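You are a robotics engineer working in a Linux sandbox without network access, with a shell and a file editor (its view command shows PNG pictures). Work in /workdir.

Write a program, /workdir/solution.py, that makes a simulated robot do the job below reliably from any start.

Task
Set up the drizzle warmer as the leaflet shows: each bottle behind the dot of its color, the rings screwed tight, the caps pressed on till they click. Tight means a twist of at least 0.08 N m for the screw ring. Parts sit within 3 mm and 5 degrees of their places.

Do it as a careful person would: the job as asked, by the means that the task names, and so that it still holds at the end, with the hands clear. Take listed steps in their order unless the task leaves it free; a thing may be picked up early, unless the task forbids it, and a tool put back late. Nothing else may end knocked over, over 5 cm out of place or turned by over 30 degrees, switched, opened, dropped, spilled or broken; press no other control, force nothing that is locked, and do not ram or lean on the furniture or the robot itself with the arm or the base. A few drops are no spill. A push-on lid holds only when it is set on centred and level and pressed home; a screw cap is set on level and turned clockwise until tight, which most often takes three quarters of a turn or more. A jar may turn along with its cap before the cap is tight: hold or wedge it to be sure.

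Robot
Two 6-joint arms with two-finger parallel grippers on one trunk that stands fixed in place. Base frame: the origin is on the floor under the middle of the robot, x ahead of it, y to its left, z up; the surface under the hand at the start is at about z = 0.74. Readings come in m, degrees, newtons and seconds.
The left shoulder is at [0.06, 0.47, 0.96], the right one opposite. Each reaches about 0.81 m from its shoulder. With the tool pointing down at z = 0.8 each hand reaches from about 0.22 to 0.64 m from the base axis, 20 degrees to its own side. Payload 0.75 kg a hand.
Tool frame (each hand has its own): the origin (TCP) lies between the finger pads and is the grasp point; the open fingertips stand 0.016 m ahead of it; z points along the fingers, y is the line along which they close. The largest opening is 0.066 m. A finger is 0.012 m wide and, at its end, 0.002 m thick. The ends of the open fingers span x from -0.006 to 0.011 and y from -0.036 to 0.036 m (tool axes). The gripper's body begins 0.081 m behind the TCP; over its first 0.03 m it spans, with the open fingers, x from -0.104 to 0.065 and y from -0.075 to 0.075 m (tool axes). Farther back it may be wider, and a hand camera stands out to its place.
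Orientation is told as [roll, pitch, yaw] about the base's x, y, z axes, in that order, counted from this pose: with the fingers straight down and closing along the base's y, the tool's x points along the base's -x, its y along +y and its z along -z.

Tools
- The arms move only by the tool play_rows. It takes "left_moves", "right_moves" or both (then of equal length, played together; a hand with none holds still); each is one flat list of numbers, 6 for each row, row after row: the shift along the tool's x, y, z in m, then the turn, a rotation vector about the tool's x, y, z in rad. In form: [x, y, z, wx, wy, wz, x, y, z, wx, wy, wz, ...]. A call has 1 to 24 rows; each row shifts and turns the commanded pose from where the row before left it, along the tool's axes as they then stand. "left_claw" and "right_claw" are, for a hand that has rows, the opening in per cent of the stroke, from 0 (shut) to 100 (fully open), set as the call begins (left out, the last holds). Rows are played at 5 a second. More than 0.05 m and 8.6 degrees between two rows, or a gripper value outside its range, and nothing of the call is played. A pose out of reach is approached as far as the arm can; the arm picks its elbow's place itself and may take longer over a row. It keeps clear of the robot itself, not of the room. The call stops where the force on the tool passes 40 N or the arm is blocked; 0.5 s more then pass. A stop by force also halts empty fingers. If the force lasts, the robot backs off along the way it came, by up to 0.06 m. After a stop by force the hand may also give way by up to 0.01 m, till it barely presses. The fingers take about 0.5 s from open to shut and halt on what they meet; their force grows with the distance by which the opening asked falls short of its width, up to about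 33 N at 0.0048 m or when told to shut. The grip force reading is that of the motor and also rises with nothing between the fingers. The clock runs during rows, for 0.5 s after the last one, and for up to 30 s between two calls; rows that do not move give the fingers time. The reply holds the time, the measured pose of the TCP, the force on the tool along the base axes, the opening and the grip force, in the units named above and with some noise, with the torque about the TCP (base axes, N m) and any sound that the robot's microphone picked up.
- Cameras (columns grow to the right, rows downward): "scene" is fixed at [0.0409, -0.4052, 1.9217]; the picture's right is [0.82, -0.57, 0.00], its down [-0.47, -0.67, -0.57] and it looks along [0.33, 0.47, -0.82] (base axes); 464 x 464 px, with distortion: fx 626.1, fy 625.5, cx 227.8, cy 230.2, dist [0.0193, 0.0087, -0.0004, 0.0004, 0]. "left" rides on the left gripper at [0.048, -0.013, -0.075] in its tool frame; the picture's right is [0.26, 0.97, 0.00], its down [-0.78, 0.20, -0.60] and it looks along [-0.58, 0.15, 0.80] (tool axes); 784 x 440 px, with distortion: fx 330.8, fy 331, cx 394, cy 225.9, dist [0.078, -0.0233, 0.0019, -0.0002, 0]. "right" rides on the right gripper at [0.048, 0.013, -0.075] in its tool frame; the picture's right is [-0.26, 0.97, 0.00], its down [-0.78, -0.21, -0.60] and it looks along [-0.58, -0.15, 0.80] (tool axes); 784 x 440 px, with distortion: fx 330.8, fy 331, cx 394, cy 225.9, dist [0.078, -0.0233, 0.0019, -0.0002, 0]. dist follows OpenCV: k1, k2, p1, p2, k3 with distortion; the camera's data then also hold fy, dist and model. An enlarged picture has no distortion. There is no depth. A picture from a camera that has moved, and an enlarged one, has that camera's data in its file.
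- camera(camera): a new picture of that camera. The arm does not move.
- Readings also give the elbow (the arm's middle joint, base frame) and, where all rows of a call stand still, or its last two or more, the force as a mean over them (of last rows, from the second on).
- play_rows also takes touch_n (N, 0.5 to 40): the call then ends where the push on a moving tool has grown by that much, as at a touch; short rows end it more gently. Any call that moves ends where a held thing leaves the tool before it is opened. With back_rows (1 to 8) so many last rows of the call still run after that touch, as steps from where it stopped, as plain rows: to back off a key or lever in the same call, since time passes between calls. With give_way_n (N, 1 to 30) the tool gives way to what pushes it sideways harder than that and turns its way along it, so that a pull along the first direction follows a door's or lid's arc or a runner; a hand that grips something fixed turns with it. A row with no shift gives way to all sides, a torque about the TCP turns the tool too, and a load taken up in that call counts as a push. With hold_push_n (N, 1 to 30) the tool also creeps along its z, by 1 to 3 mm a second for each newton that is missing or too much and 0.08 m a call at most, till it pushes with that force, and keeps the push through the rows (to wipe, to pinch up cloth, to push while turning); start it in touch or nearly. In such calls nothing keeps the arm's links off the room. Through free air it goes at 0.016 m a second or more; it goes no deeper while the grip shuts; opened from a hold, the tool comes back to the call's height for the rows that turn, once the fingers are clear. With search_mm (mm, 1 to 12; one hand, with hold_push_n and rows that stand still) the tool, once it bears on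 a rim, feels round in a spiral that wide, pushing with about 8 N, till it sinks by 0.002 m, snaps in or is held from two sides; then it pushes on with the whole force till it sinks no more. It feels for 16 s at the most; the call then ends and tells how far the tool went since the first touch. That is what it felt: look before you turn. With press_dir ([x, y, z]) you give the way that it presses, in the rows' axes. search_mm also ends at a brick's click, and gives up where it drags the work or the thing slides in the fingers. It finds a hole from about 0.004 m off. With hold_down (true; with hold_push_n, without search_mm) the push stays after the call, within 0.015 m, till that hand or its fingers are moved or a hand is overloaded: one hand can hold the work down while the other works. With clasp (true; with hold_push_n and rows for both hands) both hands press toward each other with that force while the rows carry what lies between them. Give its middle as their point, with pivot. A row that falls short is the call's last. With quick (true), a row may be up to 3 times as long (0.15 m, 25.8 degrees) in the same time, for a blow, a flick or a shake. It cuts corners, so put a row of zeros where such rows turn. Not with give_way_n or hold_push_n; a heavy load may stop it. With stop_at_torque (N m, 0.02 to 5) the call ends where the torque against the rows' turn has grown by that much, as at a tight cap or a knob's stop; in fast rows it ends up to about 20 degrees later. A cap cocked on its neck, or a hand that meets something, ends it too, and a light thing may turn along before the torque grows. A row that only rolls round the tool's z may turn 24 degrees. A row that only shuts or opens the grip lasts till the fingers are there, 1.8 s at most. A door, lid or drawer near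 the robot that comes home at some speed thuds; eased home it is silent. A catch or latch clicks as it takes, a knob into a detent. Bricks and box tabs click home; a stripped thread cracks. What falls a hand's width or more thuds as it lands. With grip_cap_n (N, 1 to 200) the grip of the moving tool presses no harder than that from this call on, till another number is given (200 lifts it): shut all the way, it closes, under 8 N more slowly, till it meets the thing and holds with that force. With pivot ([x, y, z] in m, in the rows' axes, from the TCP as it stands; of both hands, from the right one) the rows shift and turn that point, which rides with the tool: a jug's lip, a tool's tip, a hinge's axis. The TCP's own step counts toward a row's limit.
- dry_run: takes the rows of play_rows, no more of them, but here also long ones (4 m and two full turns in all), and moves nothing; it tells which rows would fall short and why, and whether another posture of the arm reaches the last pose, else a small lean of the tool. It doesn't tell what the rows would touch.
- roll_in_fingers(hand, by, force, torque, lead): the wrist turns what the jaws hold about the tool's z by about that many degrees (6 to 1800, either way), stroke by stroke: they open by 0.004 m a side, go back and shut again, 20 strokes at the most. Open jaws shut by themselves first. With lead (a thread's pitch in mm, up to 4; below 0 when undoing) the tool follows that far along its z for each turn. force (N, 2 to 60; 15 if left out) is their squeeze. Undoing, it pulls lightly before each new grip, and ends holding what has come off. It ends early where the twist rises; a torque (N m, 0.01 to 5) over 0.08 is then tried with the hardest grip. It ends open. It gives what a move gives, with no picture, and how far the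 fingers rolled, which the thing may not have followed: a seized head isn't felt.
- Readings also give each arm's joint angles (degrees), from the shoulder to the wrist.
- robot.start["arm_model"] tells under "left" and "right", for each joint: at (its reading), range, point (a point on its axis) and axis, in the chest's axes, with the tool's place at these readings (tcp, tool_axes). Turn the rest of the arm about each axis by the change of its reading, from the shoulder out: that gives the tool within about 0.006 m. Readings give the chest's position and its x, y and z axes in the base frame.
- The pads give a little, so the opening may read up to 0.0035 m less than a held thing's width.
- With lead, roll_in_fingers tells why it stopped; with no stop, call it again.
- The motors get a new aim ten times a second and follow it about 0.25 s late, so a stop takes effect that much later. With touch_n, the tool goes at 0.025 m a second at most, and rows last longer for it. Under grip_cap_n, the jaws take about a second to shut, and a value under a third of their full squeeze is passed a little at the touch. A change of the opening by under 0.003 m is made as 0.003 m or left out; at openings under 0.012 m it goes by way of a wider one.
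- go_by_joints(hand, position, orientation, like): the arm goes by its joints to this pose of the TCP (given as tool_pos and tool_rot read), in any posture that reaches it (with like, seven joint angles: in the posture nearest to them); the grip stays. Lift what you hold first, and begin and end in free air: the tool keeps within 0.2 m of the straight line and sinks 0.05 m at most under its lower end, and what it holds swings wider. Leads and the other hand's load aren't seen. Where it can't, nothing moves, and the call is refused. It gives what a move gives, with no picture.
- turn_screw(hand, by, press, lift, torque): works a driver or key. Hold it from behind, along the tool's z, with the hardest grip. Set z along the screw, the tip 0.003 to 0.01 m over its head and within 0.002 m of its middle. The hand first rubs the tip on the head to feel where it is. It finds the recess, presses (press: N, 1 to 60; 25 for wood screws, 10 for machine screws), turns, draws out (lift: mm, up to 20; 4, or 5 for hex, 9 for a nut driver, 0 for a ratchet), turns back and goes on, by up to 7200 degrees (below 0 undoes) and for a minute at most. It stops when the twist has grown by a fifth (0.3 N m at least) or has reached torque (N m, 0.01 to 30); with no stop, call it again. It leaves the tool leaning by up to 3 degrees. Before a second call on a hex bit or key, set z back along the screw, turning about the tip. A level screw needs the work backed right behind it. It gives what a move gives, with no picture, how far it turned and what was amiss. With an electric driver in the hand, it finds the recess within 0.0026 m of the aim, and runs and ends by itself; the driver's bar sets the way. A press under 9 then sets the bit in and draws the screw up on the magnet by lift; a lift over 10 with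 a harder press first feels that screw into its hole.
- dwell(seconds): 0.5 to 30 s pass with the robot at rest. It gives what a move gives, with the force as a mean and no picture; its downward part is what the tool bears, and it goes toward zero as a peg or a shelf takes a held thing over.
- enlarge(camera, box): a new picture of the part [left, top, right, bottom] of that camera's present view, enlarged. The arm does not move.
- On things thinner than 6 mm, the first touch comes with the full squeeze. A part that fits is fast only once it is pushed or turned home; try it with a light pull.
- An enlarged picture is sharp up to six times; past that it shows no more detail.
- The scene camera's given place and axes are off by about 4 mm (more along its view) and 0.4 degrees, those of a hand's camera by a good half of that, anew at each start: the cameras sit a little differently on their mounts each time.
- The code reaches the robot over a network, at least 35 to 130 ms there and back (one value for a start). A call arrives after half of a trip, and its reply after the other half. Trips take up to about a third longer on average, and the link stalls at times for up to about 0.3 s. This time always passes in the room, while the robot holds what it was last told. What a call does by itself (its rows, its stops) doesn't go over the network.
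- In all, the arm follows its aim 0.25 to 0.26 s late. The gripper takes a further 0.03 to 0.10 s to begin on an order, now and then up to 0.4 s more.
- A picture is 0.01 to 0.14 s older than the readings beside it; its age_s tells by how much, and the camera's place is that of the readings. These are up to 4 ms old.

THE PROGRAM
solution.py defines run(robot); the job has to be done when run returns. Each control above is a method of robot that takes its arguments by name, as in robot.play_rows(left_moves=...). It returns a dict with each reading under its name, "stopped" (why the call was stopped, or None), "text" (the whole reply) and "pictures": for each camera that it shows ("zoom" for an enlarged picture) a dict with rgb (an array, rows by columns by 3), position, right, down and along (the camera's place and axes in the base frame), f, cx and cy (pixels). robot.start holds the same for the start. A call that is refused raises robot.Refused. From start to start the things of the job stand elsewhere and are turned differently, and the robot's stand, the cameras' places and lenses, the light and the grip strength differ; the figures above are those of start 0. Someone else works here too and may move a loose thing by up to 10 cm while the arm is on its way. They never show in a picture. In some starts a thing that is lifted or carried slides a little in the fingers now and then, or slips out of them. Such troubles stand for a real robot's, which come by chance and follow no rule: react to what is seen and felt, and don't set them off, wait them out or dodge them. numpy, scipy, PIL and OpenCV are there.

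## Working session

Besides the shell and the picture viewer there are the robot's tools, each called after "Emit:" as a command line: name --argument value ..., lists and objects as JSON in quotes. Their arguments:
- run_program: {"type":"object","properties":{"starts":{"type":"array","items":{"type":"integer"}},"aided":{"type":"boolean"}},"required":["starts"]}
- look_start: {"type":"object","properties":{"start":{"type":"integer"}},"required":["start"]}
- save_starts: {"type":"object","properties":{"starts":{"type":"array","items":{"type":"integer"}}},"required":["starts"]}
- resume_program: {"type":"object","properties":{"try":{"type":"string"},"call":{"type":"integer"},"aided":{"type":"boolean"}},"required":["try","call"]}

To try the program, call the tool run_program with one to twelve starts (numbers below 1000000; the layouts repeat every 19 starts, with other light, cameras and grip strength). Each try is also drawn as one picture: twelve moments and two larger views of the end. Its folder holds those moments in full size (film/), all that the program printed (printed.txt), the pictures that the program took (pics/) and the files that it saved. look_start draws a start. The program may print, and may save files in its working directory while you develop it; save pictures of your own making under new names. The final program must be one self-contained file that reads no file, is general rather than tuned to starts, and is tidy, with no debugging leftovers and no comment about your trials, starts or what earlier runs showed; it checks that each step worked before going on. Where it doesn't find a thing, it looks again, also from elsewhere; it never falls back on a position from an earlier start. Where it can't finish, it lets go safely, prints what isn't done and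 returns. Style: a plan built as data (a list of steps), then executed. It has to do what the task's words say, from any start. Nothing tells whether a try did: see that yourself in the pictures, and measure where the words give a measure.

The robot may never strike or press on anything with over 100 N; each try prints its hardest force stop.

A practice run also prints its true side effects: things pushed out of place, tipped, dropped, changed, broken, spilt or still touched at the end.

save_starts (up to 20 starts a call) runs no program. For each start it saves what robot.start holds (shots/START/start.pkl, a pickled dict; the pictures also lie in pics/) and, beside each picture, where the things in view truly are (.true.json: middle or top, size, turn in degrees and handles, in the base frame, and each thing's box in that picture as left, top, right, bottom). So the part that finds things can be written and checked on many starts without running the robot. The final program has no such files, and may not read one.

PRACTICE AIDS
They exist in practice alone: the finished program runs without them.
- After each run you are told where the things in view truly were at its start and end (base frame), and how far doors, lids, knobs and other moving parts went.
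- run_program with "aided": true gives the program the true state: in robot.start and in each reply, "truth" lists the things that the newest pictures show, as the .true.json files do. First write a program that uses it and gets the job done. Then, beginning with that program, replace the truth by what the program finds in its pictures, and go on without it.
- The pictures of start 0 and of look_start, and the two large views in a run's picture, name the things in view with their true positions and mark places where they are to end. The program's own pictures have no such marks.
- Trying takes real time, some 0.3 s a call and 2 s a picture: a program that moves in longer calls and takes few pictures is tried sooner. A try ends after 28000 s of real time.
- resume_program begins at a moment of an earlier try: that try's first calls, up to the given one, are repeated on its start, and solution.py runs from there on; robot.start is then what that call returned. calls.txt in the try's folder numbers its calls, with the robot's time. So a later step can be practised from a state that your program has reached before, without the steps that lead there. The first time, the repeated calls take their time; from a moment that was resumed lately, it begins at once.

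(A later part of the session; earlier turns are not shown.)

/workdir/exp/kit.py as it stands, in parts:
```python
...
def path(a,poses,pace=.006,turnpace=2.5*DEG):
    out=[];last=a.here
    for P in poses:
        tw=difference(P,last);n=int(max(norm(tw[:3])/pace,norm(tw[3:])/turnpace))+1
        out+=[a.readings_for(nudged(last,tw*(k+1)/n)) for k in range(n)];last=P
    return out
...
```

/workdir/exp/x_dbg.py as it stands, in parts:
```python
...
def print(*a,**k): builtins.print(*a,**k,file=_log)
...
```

```bash
cd /workdir && cat > exp/stat.py <<'E'
import re,sys,glob,os,collections,numpy as np
S=collections.defaultdict(list)
for r in sys.argv[1:]:
  for d in glob.glob('/workdir/runs/%s_start*'%r):
    f=d+'/log.txt' if os.path.exists(d+'/log.txt') else d+'/printed.txt'
    for l in open(f):
        m=re.match(r'\s+(f\d+) (\w+) (\w+) sup (\S+)',l)
        if m: S[m[2],m[3]].append(float(m[4]))
        m=re.match(r'\s+find (\w+) \[\((\S+),',l)
        if m: S['find',m[1]].append(float(m[2]))
for k,v in sorted(S.items()):
    v=np.sort(v);print('%-14s %-12s n %3d low'%(*k,len(v)),' '.join('%.2f'%x for x in v[:7]),' p10 %.2f med %.2f'%(np.percentile(v,10),np.median(v)))
E
python exp/stat.py 045 048; cat src/30_arm.py
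```

```text
aim_at_hole    mouth        n   8 low 0.00 0.00 0.00 0.00 0.00 0.90 0.90  p10 0.00 med 0.00
check_hold     bottle       n  99 low 0.36 0.43 0.48 0.51 0.55 0.56 0.58  p10 0.59 med 0.74
check_hold     cap          n  99 low 0.71 0.71 0.72 0.73 0.74 0.74 0.74  p10 0.76 med 0.83
check_hold     cover        n  35 low 0.69 0.72 0.73 0.77 0.77 0.77 0.79  p10 0.77 med 0.85
check_hold     liner        n 121 low 0.01 0.01 0.01 0.01 0.01 0.01 0.01  p10 0.02 med 0.22
check_hold     nozzle       n 163 low 0.77 0.79 0.79 0.79 0.80 0.81 0.81  p10 0.82 med 0.88
check_hold     probe        n  63 low 0.53 0.61 0.61 0.64 0.65 0.65 0.67  p10 0.67 med 0.86
check_hold     ring         n  68 low 0.63 0.66 0.66 0.67 0.68 0.68 0.68  p10 0.69 med 0.73
find           cap          n  34 low 0.43 0.43 0.44 0.45 0.46 0.47 0.51  p10 0.45 med 0.69
find           liner        n  14 low 0.21 0.21 0.22 0.23 0.24 0.25 0.25  p10 0.21 med 0.26
find           nozzle       n  13 low 0.33 0.43 0.48 0.53 0.54 0.54 0.56  p10 0.44 med 0.56
find           ring         n   8 low 0.53 0.64 0.65 0.70 0.72 0.77 0.78  p10 0.61 med 0.71
find           warmer       n  13 low 0.36 0.55 0.55 0.57 0.58 0.58 0.59  p10 0.55 med 0.59
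look_over      bottle       n 572 low 0.47 0.49 0.50 0.51 0.52 0.52 0.52  p10 0.60 med 0.71
look_over      cap          n  28 low 0.49 0.50 0.53 0.54 0.54 0.57 0.57  p10 0.54 med 0.62
look_over      nozzle       n 143 low 0.48 0.52 0.54 0.54 0.54 0.55 0.55  p10 0.57 med 0.63
look_over      ring         n  84 low 0.52 0.54 0.54 0.54 0.55 0.55 0.56  p10 0.58 med 0.63
put_thermometer probe        n   8 low 0.48 0.54 0.54 0.57 0.58 0.64 0.65  p10 0.52 med 0.57
sight_cover    cover        n  84 low 0.00 0.00 0.00 0.00 0.00 0.00 0.00  p10 0.00 med 0.83
sight_top      neck         n  72 low 0.60 0.61 0.64 0.64 0.64 0.66 0.68  p10 0.68 med 0.83
sight_top      nozzle       n  56 low 0.49 0.56 0.57 0.57 0.57 0.58 0.60  p10 0.59 med 0.71
sight_top      spout        n 112 low 0.50 0.55 0.56 0.57 0.57 0.59 0.59  p10 0.60 med 0.68
sight_warmer   warmer       n  66 low 0.56 0.58 0.60 0.60 0.61 0.61 0.63  p10 0.66 med 0.85
take           bottle       n  80 low 0.52 0.55 0.58 0.58 0.59 0.60 0.60  p10 0.61 med 0.71
take           cap          n  99 low 0.72 0.72 0.73 0.73 0.73 0.73 0.73  p10 0.75 med 0.79
take           cover        n  17 low 0.82 0.85 0.86 0.87 0.88 0.89 0.89  p10 0.86 med 0.90
take           liner        n  24 low 0.49 0.49 0.51 0.53 0.53 0.54 0.54  p10 0.52 med 0.70
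take           nozzle       n  92 low 0.20 0.37 0.53 0.54 0.55 0.56 0.56  p10 0.57 med 0.65
take           probe        n  54 low 0.57 0.60 0.62 0.63 0.64 0.64 0.64  p10 0.64 med 0.75
take           ring         n  71 low 0.10 0.25 0.63 0.70 0.70 0.70 0.70  p10 0.71 med 0.74
# ---------------------------------------------------------------------------------------------
# One arm: calibrated pose, motion with friction compensation, gripper and camera
# ---------------------------------------------------------------------------------------------

ROW_SHIFT, ROW_TURN, ROW_SPIN, MAX_ROWS = 0.048, 8.3 * DEG, 23 * DEG, 24
CAMERA_PLACE = np.array([0.048, -0.013, -0.075])
# Six joint offsets, four sags per unit of torque, then shift and turn of the camera and of the arm's foot.
ERROR_SPREAD = np.r_[[3 * DEG] * 6, np.array([0.02, 0.05, 0.1, 0.1]) * DEG,
                     [3 * MM] * 3, [0.3 * DEG] * 3, [2 * MM] * 3, [0.2 * DEG] * 3]
# A joint rests short of its aim by: a bias, a share of its load, and friction without and with load.
LAG_GUESS = np.array([[0, 0, 0.17, 0], [0, -0.11, 0.1, 0.08], [0, -0.09, 0.15, 0.06],
                      [0, 0, 0.1, 0], [0, 0, 0.15, 0], [0, 0, 0.15, 0]]) * DEG
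LAG_SPREAD = np.array([0.1, 0.04, 0.1, 0.03]) * DEG
LAG_NOISE = 0.12 * DEG
DROP_BIAS = np.array([0, -0.15, -0.15, 0, 0, 0]) * DEG
BLOCKED, ASTRAY = 4 * MM, 20 * MM
RUN_UP = np.array([0, 1.6, 2.2, 0, 1.2, 0]) * DEG
RUN_UP_HEIGHT, SHOULDER_SHARE = 10 * MM, 0.75


class Lag:
    """How far each joint rests short of its aim; learnt from the arm's own moves."""

    def __init__(self, linkage, bias=np.zeros(6)):
        self.linkage, self.fit = linkage, LAG_GUESS + np.outer(bias, [1, 0, 0, 0])
        self.normal, self.moment = np.tile(np.diag(LAG_SPREAD ** -2.0), (6, 1, 1)), self.fit * LAG_SPREAD ** -2.0

    def terms(self, q, ways):
        load = self.linkage.gravity(q)
        return np.c_[np.ones(6), load, ways, ways * abs(load)]

    def __call__(self, q, ways):
        return (self.terms(q, ways) * self.fit).sum(1)

    def learn(self, q, ways, lag):
        terms = self.terms(q, ways)
        for j in np.nonzero((ways != 0) & (abs(lag - self(q, ways)) < DEG))[0]:
            self.normal[j] += np.outer(terms[j], terms[j]) / LAG_NOISE ** 2
            self.moment[j] += terms[j] * lag[j] / LAG_NOISE ** 2
            self.fit[j] = np.linalg.solve(self.normal[j], self.moment[j])


class Arm(Linkage):
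    def __init__(self, robot, side):
        start, model = robot.start, robot.start["arm_model"][side]
        super().__init__(np.array(start["chest position"]).round(3) + model["point"][1])
        self.robot, self.side = robot, side
        self.mirror = mirror = 1 if side == "left" else -1
        self.signs = np.array([-mirror, 1, 1, -mirror, 1, -mirror])
        self.errors, self.finger_sights, self.table_tint = np.zeros(len(ERROR_SPREAD)), [], None
        self.load, self.parked, self.shunned = None, False, []
        self.read(start)
        self.aim = self.pose(self.q)
        picture = start["pictures"][side]
        axes = np.array([picture[k] for k in ("right", "down", "along")]).T
        self.mount = frame(CAMERA_PLACE * [1, mirror, 1], turn(rotvec(self.aim[:3, :3].T @ axes)))
        self.picture_size = np.array(picture["rgb"].shape[1::-1])
        self.lens = View(picture, self)
        self.lag, self.drop_lag, self.trim = Lag(self), Lag(self, DROP_BIAS), np.zeros(6)

    # -- state

    def read(self, reply):
        """Takes in a reply; the rounded joint and tool readings are merged into one posture."""
        self.reply = reply
        q = np.delete(reply[f"{self.side}_joint angles"], 2) * self.signs * DEG
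        axes = Rotation.from_euler("xyz", reply[f"{self.side}_tool_rot"], degrees=True).as_matrix()
        miss = difference(frame(reply[f"{self.side}_tool_pos"], axes @ DOWN), self.pose(q))
        weights = np.array([1 / (0.1 * MM)] * 3 + [1 / (0.1 * DEG)] * 3)
        slope = self.jacobian(q) * weights[:, None]
        self.q = q + np.linalg.solve(slope.T @ slope + np.eye(6) / (0.1 * DEG) ** 2, slope.T @ (miss * weights))
        self.opening = reply[f"{self.side}_width"]

    def joint_errors(self, q, errors):
        return errors[:6] + np.r_[0, errors[6:10], 0] * self.gravity(q)

    def stand(self, errors):
        return shifted(swung(np.eye(4), self.shoulder, errors[19:]), errors[16:19])

    def tool_pose(self, q, errors):
        return self.stand(errors) @ self.pose(q + self.joint_errors(q, errors))

    def camera_pose(self, q, errors):
        return self.tool_pose(q, errors) @ nudged(self.mount, errors[10:16])

    def sight_fingers(self, views):
        """Notes where the edges of the open fingers show; this pins the camera to the tool."""
        fits = [Fit(FINGERTIPS, v.tool, [v], freedoms((3, 3, 3), (0.2, 0.2, 0.2), v.tool[:3, :3])) for v in views]
        places = np.array([apply(inverse(fit.pose), view.eye) for fit, view in zip(fits, views)])
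        for fit, place in zip(fits, places):
            if fit.support > 0.6 and norm(place - np.median(places, axis=0)) < 0.6 * MM:
                outline = fit.outlines[0]
                gaps, clear = outline.nearest_edges(2)
                weights = (clear > 0.7) * (abs(gaps) < 0.8) / (0.2 * np.sqrt(len(gaps)))
                self.finger_sights.append((apply(inverse(fit.pose), outline.points),
                                           outline.normals * weights[:, None],
                                           outline.spots + gaps[:, None] * outline.normals))

    def fingertip_misses(self, errors):
        into_camera = inverse(nudged(self.mount, errors[10:16]))
        return np.concatenate([[0]] + [((self.lens.pixels(apply(into_camera, points)) - spots) * normals).sum(1)
                                       for points, normals, spots in self.finger_sights])

    @property
    def here(self):
        """The tool's true pose."""
        return self.tool_pose(self.q, self.errors)

    @property
    def twist(self):
        """The torque about the tool's z axis."""
        return abs(np.array(self.reply[f"{self.side}_wrist_torque"]) @ self.here[:3, 2])

    def readings_for(self, pose):
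        q = self.joints(inverse(self.stand(self.errors)) @ pose)
        return q - self.joint_errors(q, self.errors)

    # -- motion

    def take_reply(self, reply):
        """Takes in the reply to a move; returns False if the move was cut short."""
        self.read(reply)
        if reply["stopped"]:
            self.aim = self.pose(self.q)
        if self.load:
            self.load.follow(self)
        return not reply["stopped"]

    def play(self, aims, **options):
        """Sends the motors through these aims, one row each; returns False if the call was cut short."""
        rows, last = [], self.aim
        for pose in aims:
            twist = difference(pose, last)
            parts = int(max(norm(twist[:3]) / ROW_SHIFT, norm(twist[3:]) / ROW_TURN)) + 1
            for _ in range(parts):
                rows.append(np.r_[twist[:3] @ last[:3, :3], twist[3:] @ last[:3, :3]] / parts)
                last = nudged(last, twist / parts)
        self.aim = last
        for part in np.array_split(np.array(rows).round(7), -(-len(rows) // MAX_ROWS)):
            if not self.take_reply(self.robot.play_rows(**{f"{self.side}_moves": part.ravel().tolist()}, **options)):
                return False
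        return True

    def spin(self, angle, step=ROW_SPIN, **options):
        """Turns the tool about its own z axis; returns False if the call was cut short."""
        rows = min(int(abs(angle) / step) + 1, MAX_ROWS)
        self.aim = self.aim @ flat(0, 0, 0, angle)
        moves = [0, 0, 0, 0, 0, float(angle) / rows] * rows
        return self.take_reply(self.robot.play_rows(**{f"{self.side}_moves": moves}, **options))

    def jump(self, q):
        """Goes to a posture by the joints; afterwards the motors' aim is known exactly."""
        aim = self.pose(q)
        angles = Rotation.from_matrix(aim[:3, :3] @ DOWN).as_euler("xyz", degrees=True)
        try:
            reply = self.robot.go_by_joints(hand=self.side, position=aim[:3, 3].tolist(), orientation=angles.tolist(),
                                            like=np.insert(q * self.signs / DEG, 2, 0).tolist())
        except self.robot.Refused:
            start = self.joints(self.aim)
            return self.play([self.pose(between) for between in
                              np.linspace(start, q, int(abs(q - start).max() / (5 * DEG)) + 2)[1:]])
        self.aim = aim
        return self.take_reply(reply)

    def go(self, q):
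        """Goes to a posture by the joints, leading each by what its friction holds back."""
        return self.jump(q + self.lag(q, np.sign(q - self.q) * (RUN_UP > 0)))

    def rest(self):
        """Aims the motors at where the arm is, so that it presses on nothing."""
        self.jump(self.q + self.lag(self.q, np.zeros(6)))

    def follow(self, path, **options):
        """Follows a list of joint readings, each joint led by what its friction holds back."""
        aims, ways, anchor = [], np.zeros(6), self.q.copy()
        travel = np.ptp(np.vstack([self.q, path]), axis=0)
        for q in path:
            moved = (abs(q - anchor) > 0.03 * DEG) & (travel > 0.1 * DEG)
            ways = np.where(moved, np.sign(q - anchor), ways)
            anchor = np.where(moved, q, anchor)
            aims.append(self.pose(q + self.lag(q, ways)))
        self.play(aims, **options)
        return ways

    def line(self, start, end, pace):
        """Joint readings along a straight move that starts and ends gently."""
        twist = difference(end, start)
        rows = int(max(norm(twist[:3]) / pace, norm(twist[3:]) / (5.5 * DEG)) * 1.3) + 3
        return [self.readings_for(nudged(start, twist * s)) for s in eased(rows)]

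    def through(self, poses, pace=6 * MM, **options):
        """Goes through some poses at an even, slow pace."""
        path = []
        for last, pose in zip([self.here, *poses], poses):
            twist = difference(pose, last)
            rows = int(max(norm(twist[:3]) / pace, norm(twist[3:]) / (2.5 * DEG))) + 1
            path += [self.readings_for(nudged(last, twist * (k + 1) / rows)) for k in range(rows)]
        self.follow(path, **options)

    def lift(self, height):
        self.move(self.within_reach(shifted(self.here, Z * height)))

    def move(self, pose, pace=0.03):
        before = self.q
        ways = self.follow(self.line(self.here, pose, pace))
        self.lag.learn(self.q, np.where(abs(self.q - before) > 2.5 * DEG, ways, 0), self.joints(self.aim) - self.q)

    def slide(self, step, shares=(0.6, 0.9, 1.0), **options):
        """Shifts the motors' aim without turning it."""
        return self.play([shifted(self.aim, step * share) for share in shares], **options)

    def miss(self, pose, point):
        """From where a point of the tool is to where `pose` puts it."""
        return apply(pose, point) - apply(self.here, point)

    def drop(self, pose, top):
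        """Comes down from `top` in one brisk move, after a run-up that takes the slack out of the joints.

        The tool nods a little about what it holds, so that the shoulder, which sticks most, keeps moving.
        """
        goal, start = self.readings_for(pose), self.readings_for(top)
        slope = self.jacobian(start)
        lever = top[:3, :3] @ (self.load.hold[:3, 3] if self.load else FINGERTIP)
        sink, nod = np.linalg.solve(slope, np.c_[np.r_[-Z, 0, 0, 0], np.r_[np.cross(lever, slope[3:, 1]), slope[3:, 1]]]).T
        nod *= max(-SHOULDER_SHARE / slope[2, 1] - sink[1], 0) / max(nod[1], 0.5)
        start -= nod * min(top[2, 3] - pose[2, 3], 25 * MM)
        ways = np.where(sink + nod < 0, -1, 1) * (RUN_UP > 0)
        back = -ways * RUN_UP
        back[1] += min((RUN_UP_HEIGHT - slope[2] @ back) / slope[2, 1], 0)
        lead = self.drop_lag(goal, ways) + self.trim
        if not (self.jump(start + back + lead) and self.jump(start + lead)):
            raise Setback(f"the {self.side} arm has met something: {self.reply['stopped']}")
        self.jump(goal + lead)
        return ways

    def settle(self, pose, top, point=np.zeros(3), tolerance=0.6 * MM, afresh=True):
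        """Drops onto a pose in free air, trimming the joints until a point of the tool lands right."""
        if afresh:
            self.trim = np.zeros(6)
        for gain in (0.9, 0.7, 0.5, 0.0):
            ways = self.drop(pose, top)
            miss = self.miss(pose, point)
            if not afresh and miss[2] < -BLOCKED:
                break
            if norm(miss) > ASTRAY or self.reply["stopped"]:
                raise Setback(f"the {self.side} arm does not get where it should")
            self.trim += gain * (self.readings_for(pose) - self.q) * (0.5 if norm(miss) < tolerance else 1)
            if miss[2] > -BLOCKED:
                self.trim += self.drop_lag(self.q, ways)
                self.drop_lag.learn(self.q, ways, self.joints(self.aim) - self.q)
                self.trim -= self.drop_lag(self.q, ways)
            if norm(miss) < tolerance:
                break

    def lower(self, pose, point=np.zeros(3), press=4 * MM, stride=4 * MM):
        """Goes down to a pose, or until the aim is `press` farther than the tool; returns the height left."""
        owed = 0.0
        while True:
            miss = self.miss(pose, point)
            if miss[2] > -0.4 * MM or owed > press:
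                return -miss[2]
            step = min(stride, max(-miss[2], 1 * MM))
            if not self.slide(np.r_[np.clip(miss[:2], -MM, MM) * (owed < press / 2), -step], (0.5, 1.0)):
                return -self.miss(pose, point)[2]
            owed = max(owed + step - (self.miss(pose, point)[2] - miss[2]), 0)

    def grip(self, opening, force=200, rows=1):
        self.play([self.aim] * rows, grip_cap_n=force,
                  **{f"{self.side}_claw": float(np.clip(100 * opening / STROKE, 0, 100))})

    # -- camera

    def look(self, points=None, margin=0.0):
        """A picture, enlarged as far as it still shows these points with a margin round them."""
        if points is not None:
            local = apply(inverse(self.camera_pose(self.q, self.errors)), np.reshape(points, (-1, 3)))
            spots, border = self.lens.pixels(local), margin * self.lens.focal[0] / np.maximum(local[:, 2:], 0.05)
            low, high = (spots - border).min(0), (spots + border).max(0)
            half = self.picture_size / 2 * max(((high - low) / self.picture_size).max(), 1 / 5)
            if half[0] < 0.4 * self.picture_size[0]:
                middle = np.clip((low + high) / 2, half, self.picture_size - half)
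                box = np.r_[middle - half, middle + half].round().astype(int).tolist()
                return View(self.robot.enlarge(camera=self.side, box=box)["pictures"]["zoom"], self)
        return View(self.robot.camera(camera=self.side)["pictures"][self.side], self)


def eased(rows):
    """Shares of the way at the end of each row, slow over the first two and the last three rows."""
    index = np.arange(rows)
    speed = np.minimum(np.minimum((index + 1) / 2, ((rows - index) / 3) ** 1.5), 1)
    return np.cumsum(speed) / speed.sum()
```

```bash
cd /workdir && grep -B7 -A6 slipped runs/040_start12/printed.txt | cut -c1-170 | head -30; echo; grep -B7 -A10 slipped runs/045_start16/printed.txt | cut -c1-170 | head -40
```

```text
== 1 liner into the well call 52 t 48
  take liner left [ 381.2  229.7  762.7] lean 0 pitch 0  cost 0.3 -> seat call 52
    f1 take liner sup 0.60 sh 0.65 d [-0.2  0.2  0.1] [ 0.0  0.0 -0.0]
    took 49.6 off [-0.3  0.0 -0.4]
    f2 check_hold liner sup 0.43 sh 0.63 d [ 0.2 -0.7 -0.2] [-0.3 -0.0  0.1]
    f3 sight_warmer warmer sup 0.41 sh 0.59 d [-0.4  0.1  0.1] [ 0.0  0.0 -0.0]
    ! 79 left stopped in row 5 (left hand): the held thing left the tool; the commanded pose is now the 
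liner into the well: the liner slipped out of the fingers
== 1 liner into the well call 82 t 106
    find liner [(0.18, 0)]
  inspect liner [ 513.3  181.4  809.8] False [ 513.3  181.4  809.8] lean 7
    find liner [(0.13, 0), (0.03, 0)]
liner into the well: a liner is nowhere to be seen
== 1 liner into the well call 153 t 177

    find cap [(0.54, 90)]
  inspect cap [ 292.2   70.4  749.5] True [ 291.2   72.7  746.9] lean 90
== 1 liner into the well call 88 t 124 cpu 47 mem 292
  take liner left [ 368.2  257.0  762.7] lean 0 pitch 0  cost 1.1 -> seat call 88
    f1 take liner sup 0.53 sh 0.63 d [-0.2 -0.3  0.2] [ 0.0  0.0  0.1]
    took 50.2 off [ 0.4  0.0  0.2]
    ! 104 left stopped in row 1 (left hand): the held thing left the tool; the commanded pose is now the 
liner into the well: the liner slipped out of the fingers
== 1 liner into the well call 107 t 145 cpu 47 mem 244
    find liner [(0.3, 0)]
  inspect liner [ 368.0  257.1  784.8] True [ 367.1  257.9  762.7] lean 0
  take liner left [ 367.1  257.9  762.7] lean 0 pitch 0  cost 1.1 -> seat call 116
    f2 take liner sup 0.54 sh 0.64 d [ 0.2 -0.3  0.3] [ 0.0  0.0  0.1]
    took 49.5 off [ 0.0  0.0 -0.1]
    f3 check_hold liner sup 0.36 sh 0.65 d [ 0.0 -0.2  0.1] [-0.1  0.0  0.1]
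    f4 sight_warmer warmer sup 0.89 sh 0.39 d [-0.0  0.2 -0.1] [ 0.0  0.0  0.1]
    settle left [ 0.5  0.1  0.9]
    tip_in [ -2.4   0.1 -14.7] [ 0.1  0.5 -0.0] F [-11.2   3.0   1.8]
```

```bash
cd /workdir && cat > solution.py <<'E'
def run(robot):
    print(robot.start['text'])
    r=robot.camera(camera='left');print(r['text'])
    for t in r.get('truth',[]):
        if 'liner' in t['name'] or 'drizzle' in t['name']: print(t)
    robot.camera(camera='scene')
    r=robot.dwell(seconds=1);print(r['left_width'],r['left_grasp_force'])
E
```

```text
(no output)
```

Emit:
resume_program --try "048_start2" --call 102 --aided true

```text
start 2: the program ran to its end; ended at 144 s after 3 calls; force stops 0; side effects: ww liner is still touched; picture: runs/049_start2/film.png
truly, at the start (base frame, m): drizzle warmer middle [0.611, 0.173, 0.765], turned -103.0 degrees; warmer liner middle [0.474, 0.207, 0.763], turned -93.0 degrees; warmer cover middle [0.361, 0.216, 0.746], turned -84.0 degrees; pink candy bottle middle [0.512, 0.404, 0.795], turned -82.0 degrees; piping nozzle middle [0.544, -0.175, 0.756], turned 97.0 degrees; white candy bottle middle [0.416, 0.409, 0.795], turned -77.0 degrees; piping nozzle middle [0.329, -0.038, 0.756], turned 142.0 degrees; chocolate bottle middle [0.457, 0.471, 0.795], turned -85.0 degrees; piping nozzle middle [0.443, 0.052, 0.756], turned -176.0 degrees; blue candy bottle middle [0.338, 0.392, 0.795], turned -88.0 degrees; piping nozzle middle [0.652, -0.077, 0.756], turned -81.0 degrees; candy thermometer middle [0.43, 0.535, 0.749], turned -72.0 degrees; screw ring middle [0.357, 0.022, 0.747], turned -79.0 degrees; tip cap middle [0.486, -0.209, 0.749], turned -74.0 degrees; screw ring middle [0.414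, -0.035, 0.747], turned -79.0 degrees; tip cap middle [0.448, -0.17, 0.749], turned -90.0 degrees
truly, at the end (base frame, m): drizzle warmer middle [0.618, 0.171, 0.765], turned -103.0 degrees; warmer liner middle [0.632, 0.166, 0.796], turned -103.0 degrees; warmer cover middle [0.361, 0.216, 0.746], turned -84.0 degrees; pink candy bottle middle [0.512, 0.404, 0.795], turned -82.0 degrees; piping nozzle middle [0.544, -0.175, 0.756], turned 97.0 degrees; white candy bottle middle [0.416, 0.409, 0.795], turned -77.0 degrees; piping nozzle middle [0.329, -0.038, 0.756], turned 142.0 degrees; chocolate bottle middle [0.457, 0.471, 0.795], turned -85.0 degrees; piping nozzle middle [0.443, 0.052, 0.756], turned -176.0 degrees; blue candy bottle middle [0.338, 0.392, 0.795], turned -88.0 degrees; piping nozzle middle [0.652, -0.077, 0.756], turned -81.0 degrees; candy thermometer middle [0.43, 0.535, 0.749], turned -72.0 degrees; screw ring middle [0.357, 0.022, 0.747], turned -79.0 degrees; screw ring middle [0.414, -0.035, 0.747], turned -79.0 degrees; tip cap middle [0.448, -0.17, 0.749], turned -90.0 degrees; screw ring middle [0.47, -0.028, 0.747], turned -113.0 degrees
clock: 142.2
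left_tool_pos: [0.6041, 0.1715, 0.8327]
left_tool_rot: [22.5, -8.9, -104.2]
left_wrist_force: [10.9, -6.3, 2.6]
left_wrist_torque: [0.37, 0.52, 0.17]
left_width: 0.0041
left_grasp_force: 28.1
left_joint angles: [27.9, 46.8, 0.0, 64.2, 3.9, 45.1, -76.8]
left_elbow: [0.289, 0.3491, 1.1221]
right_tool_pos: [0.2851, -0.4767, 1.0601]
right_tool_rot: [-3.7, -0.8, 2.6]
right_wrist_force: [3.6, 0.1, 2.6]
right_wrist_torque: [-0.06, 0.31, -0.06]
right_width: 0.0659
right_grasp_force: 0.0
right_joint angles: [1.6, -26.0, 0.0, 115.3, -3.7, 89.9, -1.0]
right_elbow: [-0.0181, -0.472, 1.256]
left joints allow a turn about the tool's z of: [90.0, -250.0]
chest position: [-0.0003, -0.0001, 0.96]
chest axes: [[1.0, 0.0, 0.0003], [0.0, 1.0, -0.0001], [-0.0003, 0.0001, 1.0]]
stopped in row 5 (left hand): the held thing left the tool; the commanded pose is now the measured one
taken
{'name': 'drizzle warmer', 'centre': [0.618, 0.171, 0.765], 'size': [0.304, 0.115, 0.05], 'yaw': -103.0, 'tilt': 0, 'foot_top_z': [0.74, 0.79]}
{'name': 'warmer liner', 'centre': [0.632, 0.166, 0.796], 'size': [0.23, 0.05, 0.046], 'yaw': -103.0, 'tilt': 9, 'foot_top_z': [0.756, 0.836]}
0.0041 28.0
```

Emit:
resume_program --try "040_start12" --call 79 --aided true

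```text
start 12: the program ran to its end; ended at 105 s after 3 calls; force stops 0; side effects: none; picture: runs/050_start12/film.png
truly, at the start (base frame, m): drizzle warmer middle [0.506, 0.176, 0.765], turned -85.0 degrees; warmer liner middle [0.384, 0.228, 0.763], turned -88.0 degrees; warmer cover middle [0.274, 0.233, 0.746], turned -101.0 degrees; pink candy bottle middle [0.405, 0.393, 0.795], turned -97.0 degrees; piping nozzle middle [0.273, -0.017, 0.756], turned 143.0 degrees; white candy bottle middle [0.331, 0.41, 0.795], turned -64.0 degrees; piping nozzle middle [0.331, -0.187, 0.756], turned 177.0 degrees; chocolate bottle middle [0.45, 0.503, 0.795], turned -112.0 degrees; piping nozzle middle [0.386, -0.177, 0.756], turned -88.0 degrees; blue candy bottle middle [0.389, 0.484, 0.795], turned 82.0 degrees; piping nozzle middle [0.512, -0.032, 0.756], turned 88.0 degrees; candy thermometer middle [0.564, 0.515, 0.749], turned 83.0 degrees; screw ring middle [0.269, -0.106, 0.747], turned -97.0 degrees; tip cap middle [0.315, -0.125, 0.749], turned -59.0 degrees; screw ring middle [0.395, 0.017, 0.747], turned -61.0 degrees; tip cap middle [0.357, -0.092, 0.747], turned 63.0 degrees
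truly, at the end (base frame, m): drizzle warmer middle [0.506, 0.177, 0.765], turned -85.0 degrees; warmer liner middle [0.52, 0.179, 0.798], turned -85.0 degrees; warmer cover middle [0.274, 0.233, 0.746], turned -101.0 degrees; pink candy bottle middle [0.405, 0.393, 0.795], turned -97.0 degrees; piping nozzle middle [0.273, -0.017, 0.756], turned 143.0 degrees; white candy bottle middle [0.331, 0.41, 0.795], turned -64.0 degrees; piping nozzle middle [0.331, -0.187, 0.756], turned 177.0 degrees; chocolate bottle middle [0.45, 0.503, 0.795], turned -112.0 degrees; piping nozzle middle [0.386, -0.177, 0.756], turned -88.0 degrees; blue candy bottle middle [0.389, 0.484, 0.795], turned 82.0 degrees; piping nozzle middle [0.512, -0.032, 0.756], turned 88.0 degrees; candy thermometer middle [0.564, 0.515, 0.749], turned 83.0 degrees; screw ring middle [0.269, -0.106, 0.747], turned -97.0 degrees; tip cap middle [0.315, -0.125, 0.749], turned -59.0 degrees; screw ring middle [0.395, 0.017, 0.747], turned -61.0 degrees; tip cap middle [0.357, -0.092, 0.747], turned 63.0 degrees
clock: 102.9
left_tool_pos: [0.5112, 0.1717, 0.841]
left_tool_rot: [8.8, -0.3, -87.9]
left_wrist_force: [8.3, -6.6, 0.0]
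left_wrist_torque: [0.08, 0.3, 0.07]
left_width: 0.0
left_grasp_force: 22.9
left_joint angles: [35.3, 39.9, 0.0, 72.4, -5.9, 60.7, -50.0]
left_elbow: [0.2538, 0.332, 1.152]
right_tool_pos: [0.2779, -0.4697, 1.0588]
right_tool_rot: [0.0, 0.3, -0.1]
right_wrist_force: [0.9, -0.4, 0.2]
right_wrist_torque: [0.01, 0.02, -0.04]
right_width: 0.0659
right_grasp_force: 0.1
right_joint angles: [0.1, -26.6, 0.0, 115.9, 0.0, 91.0, 0.1]
right_elbow: [-0.0211, -0.4701, 1.2551]
left joints allow a turn about the tool's z of: [120.0, -220.0]
chest position: [-0.0001, -0.0001, 0.96]
chest axes: [[1.0, 0.0, 0.0], [0.0, 1.0, 0.0], [0.0, 0.0, 1.0]]
stopped in row 5 (left hand): the held thing left the tool; the commanded pose is now the measured one
taken
{'name': 'drizzle warmer', 'centre': [0.506, 0.177, 0.765], 'size': [0.304, 0.115, 0.05], 'yaw': -85.0, 'tilt': 0, 'foot_top_z': [0.74, 0.79]}
{'name': 'warmer liner', 'centre': [0.52, 0.179, 0.798], 'size': [0.23, 0.05, 0.046], 'yaw': -85.0, 'tilt': 42, 'foot_top_z': [0.764, 0.832]}
0.0 23.5
```

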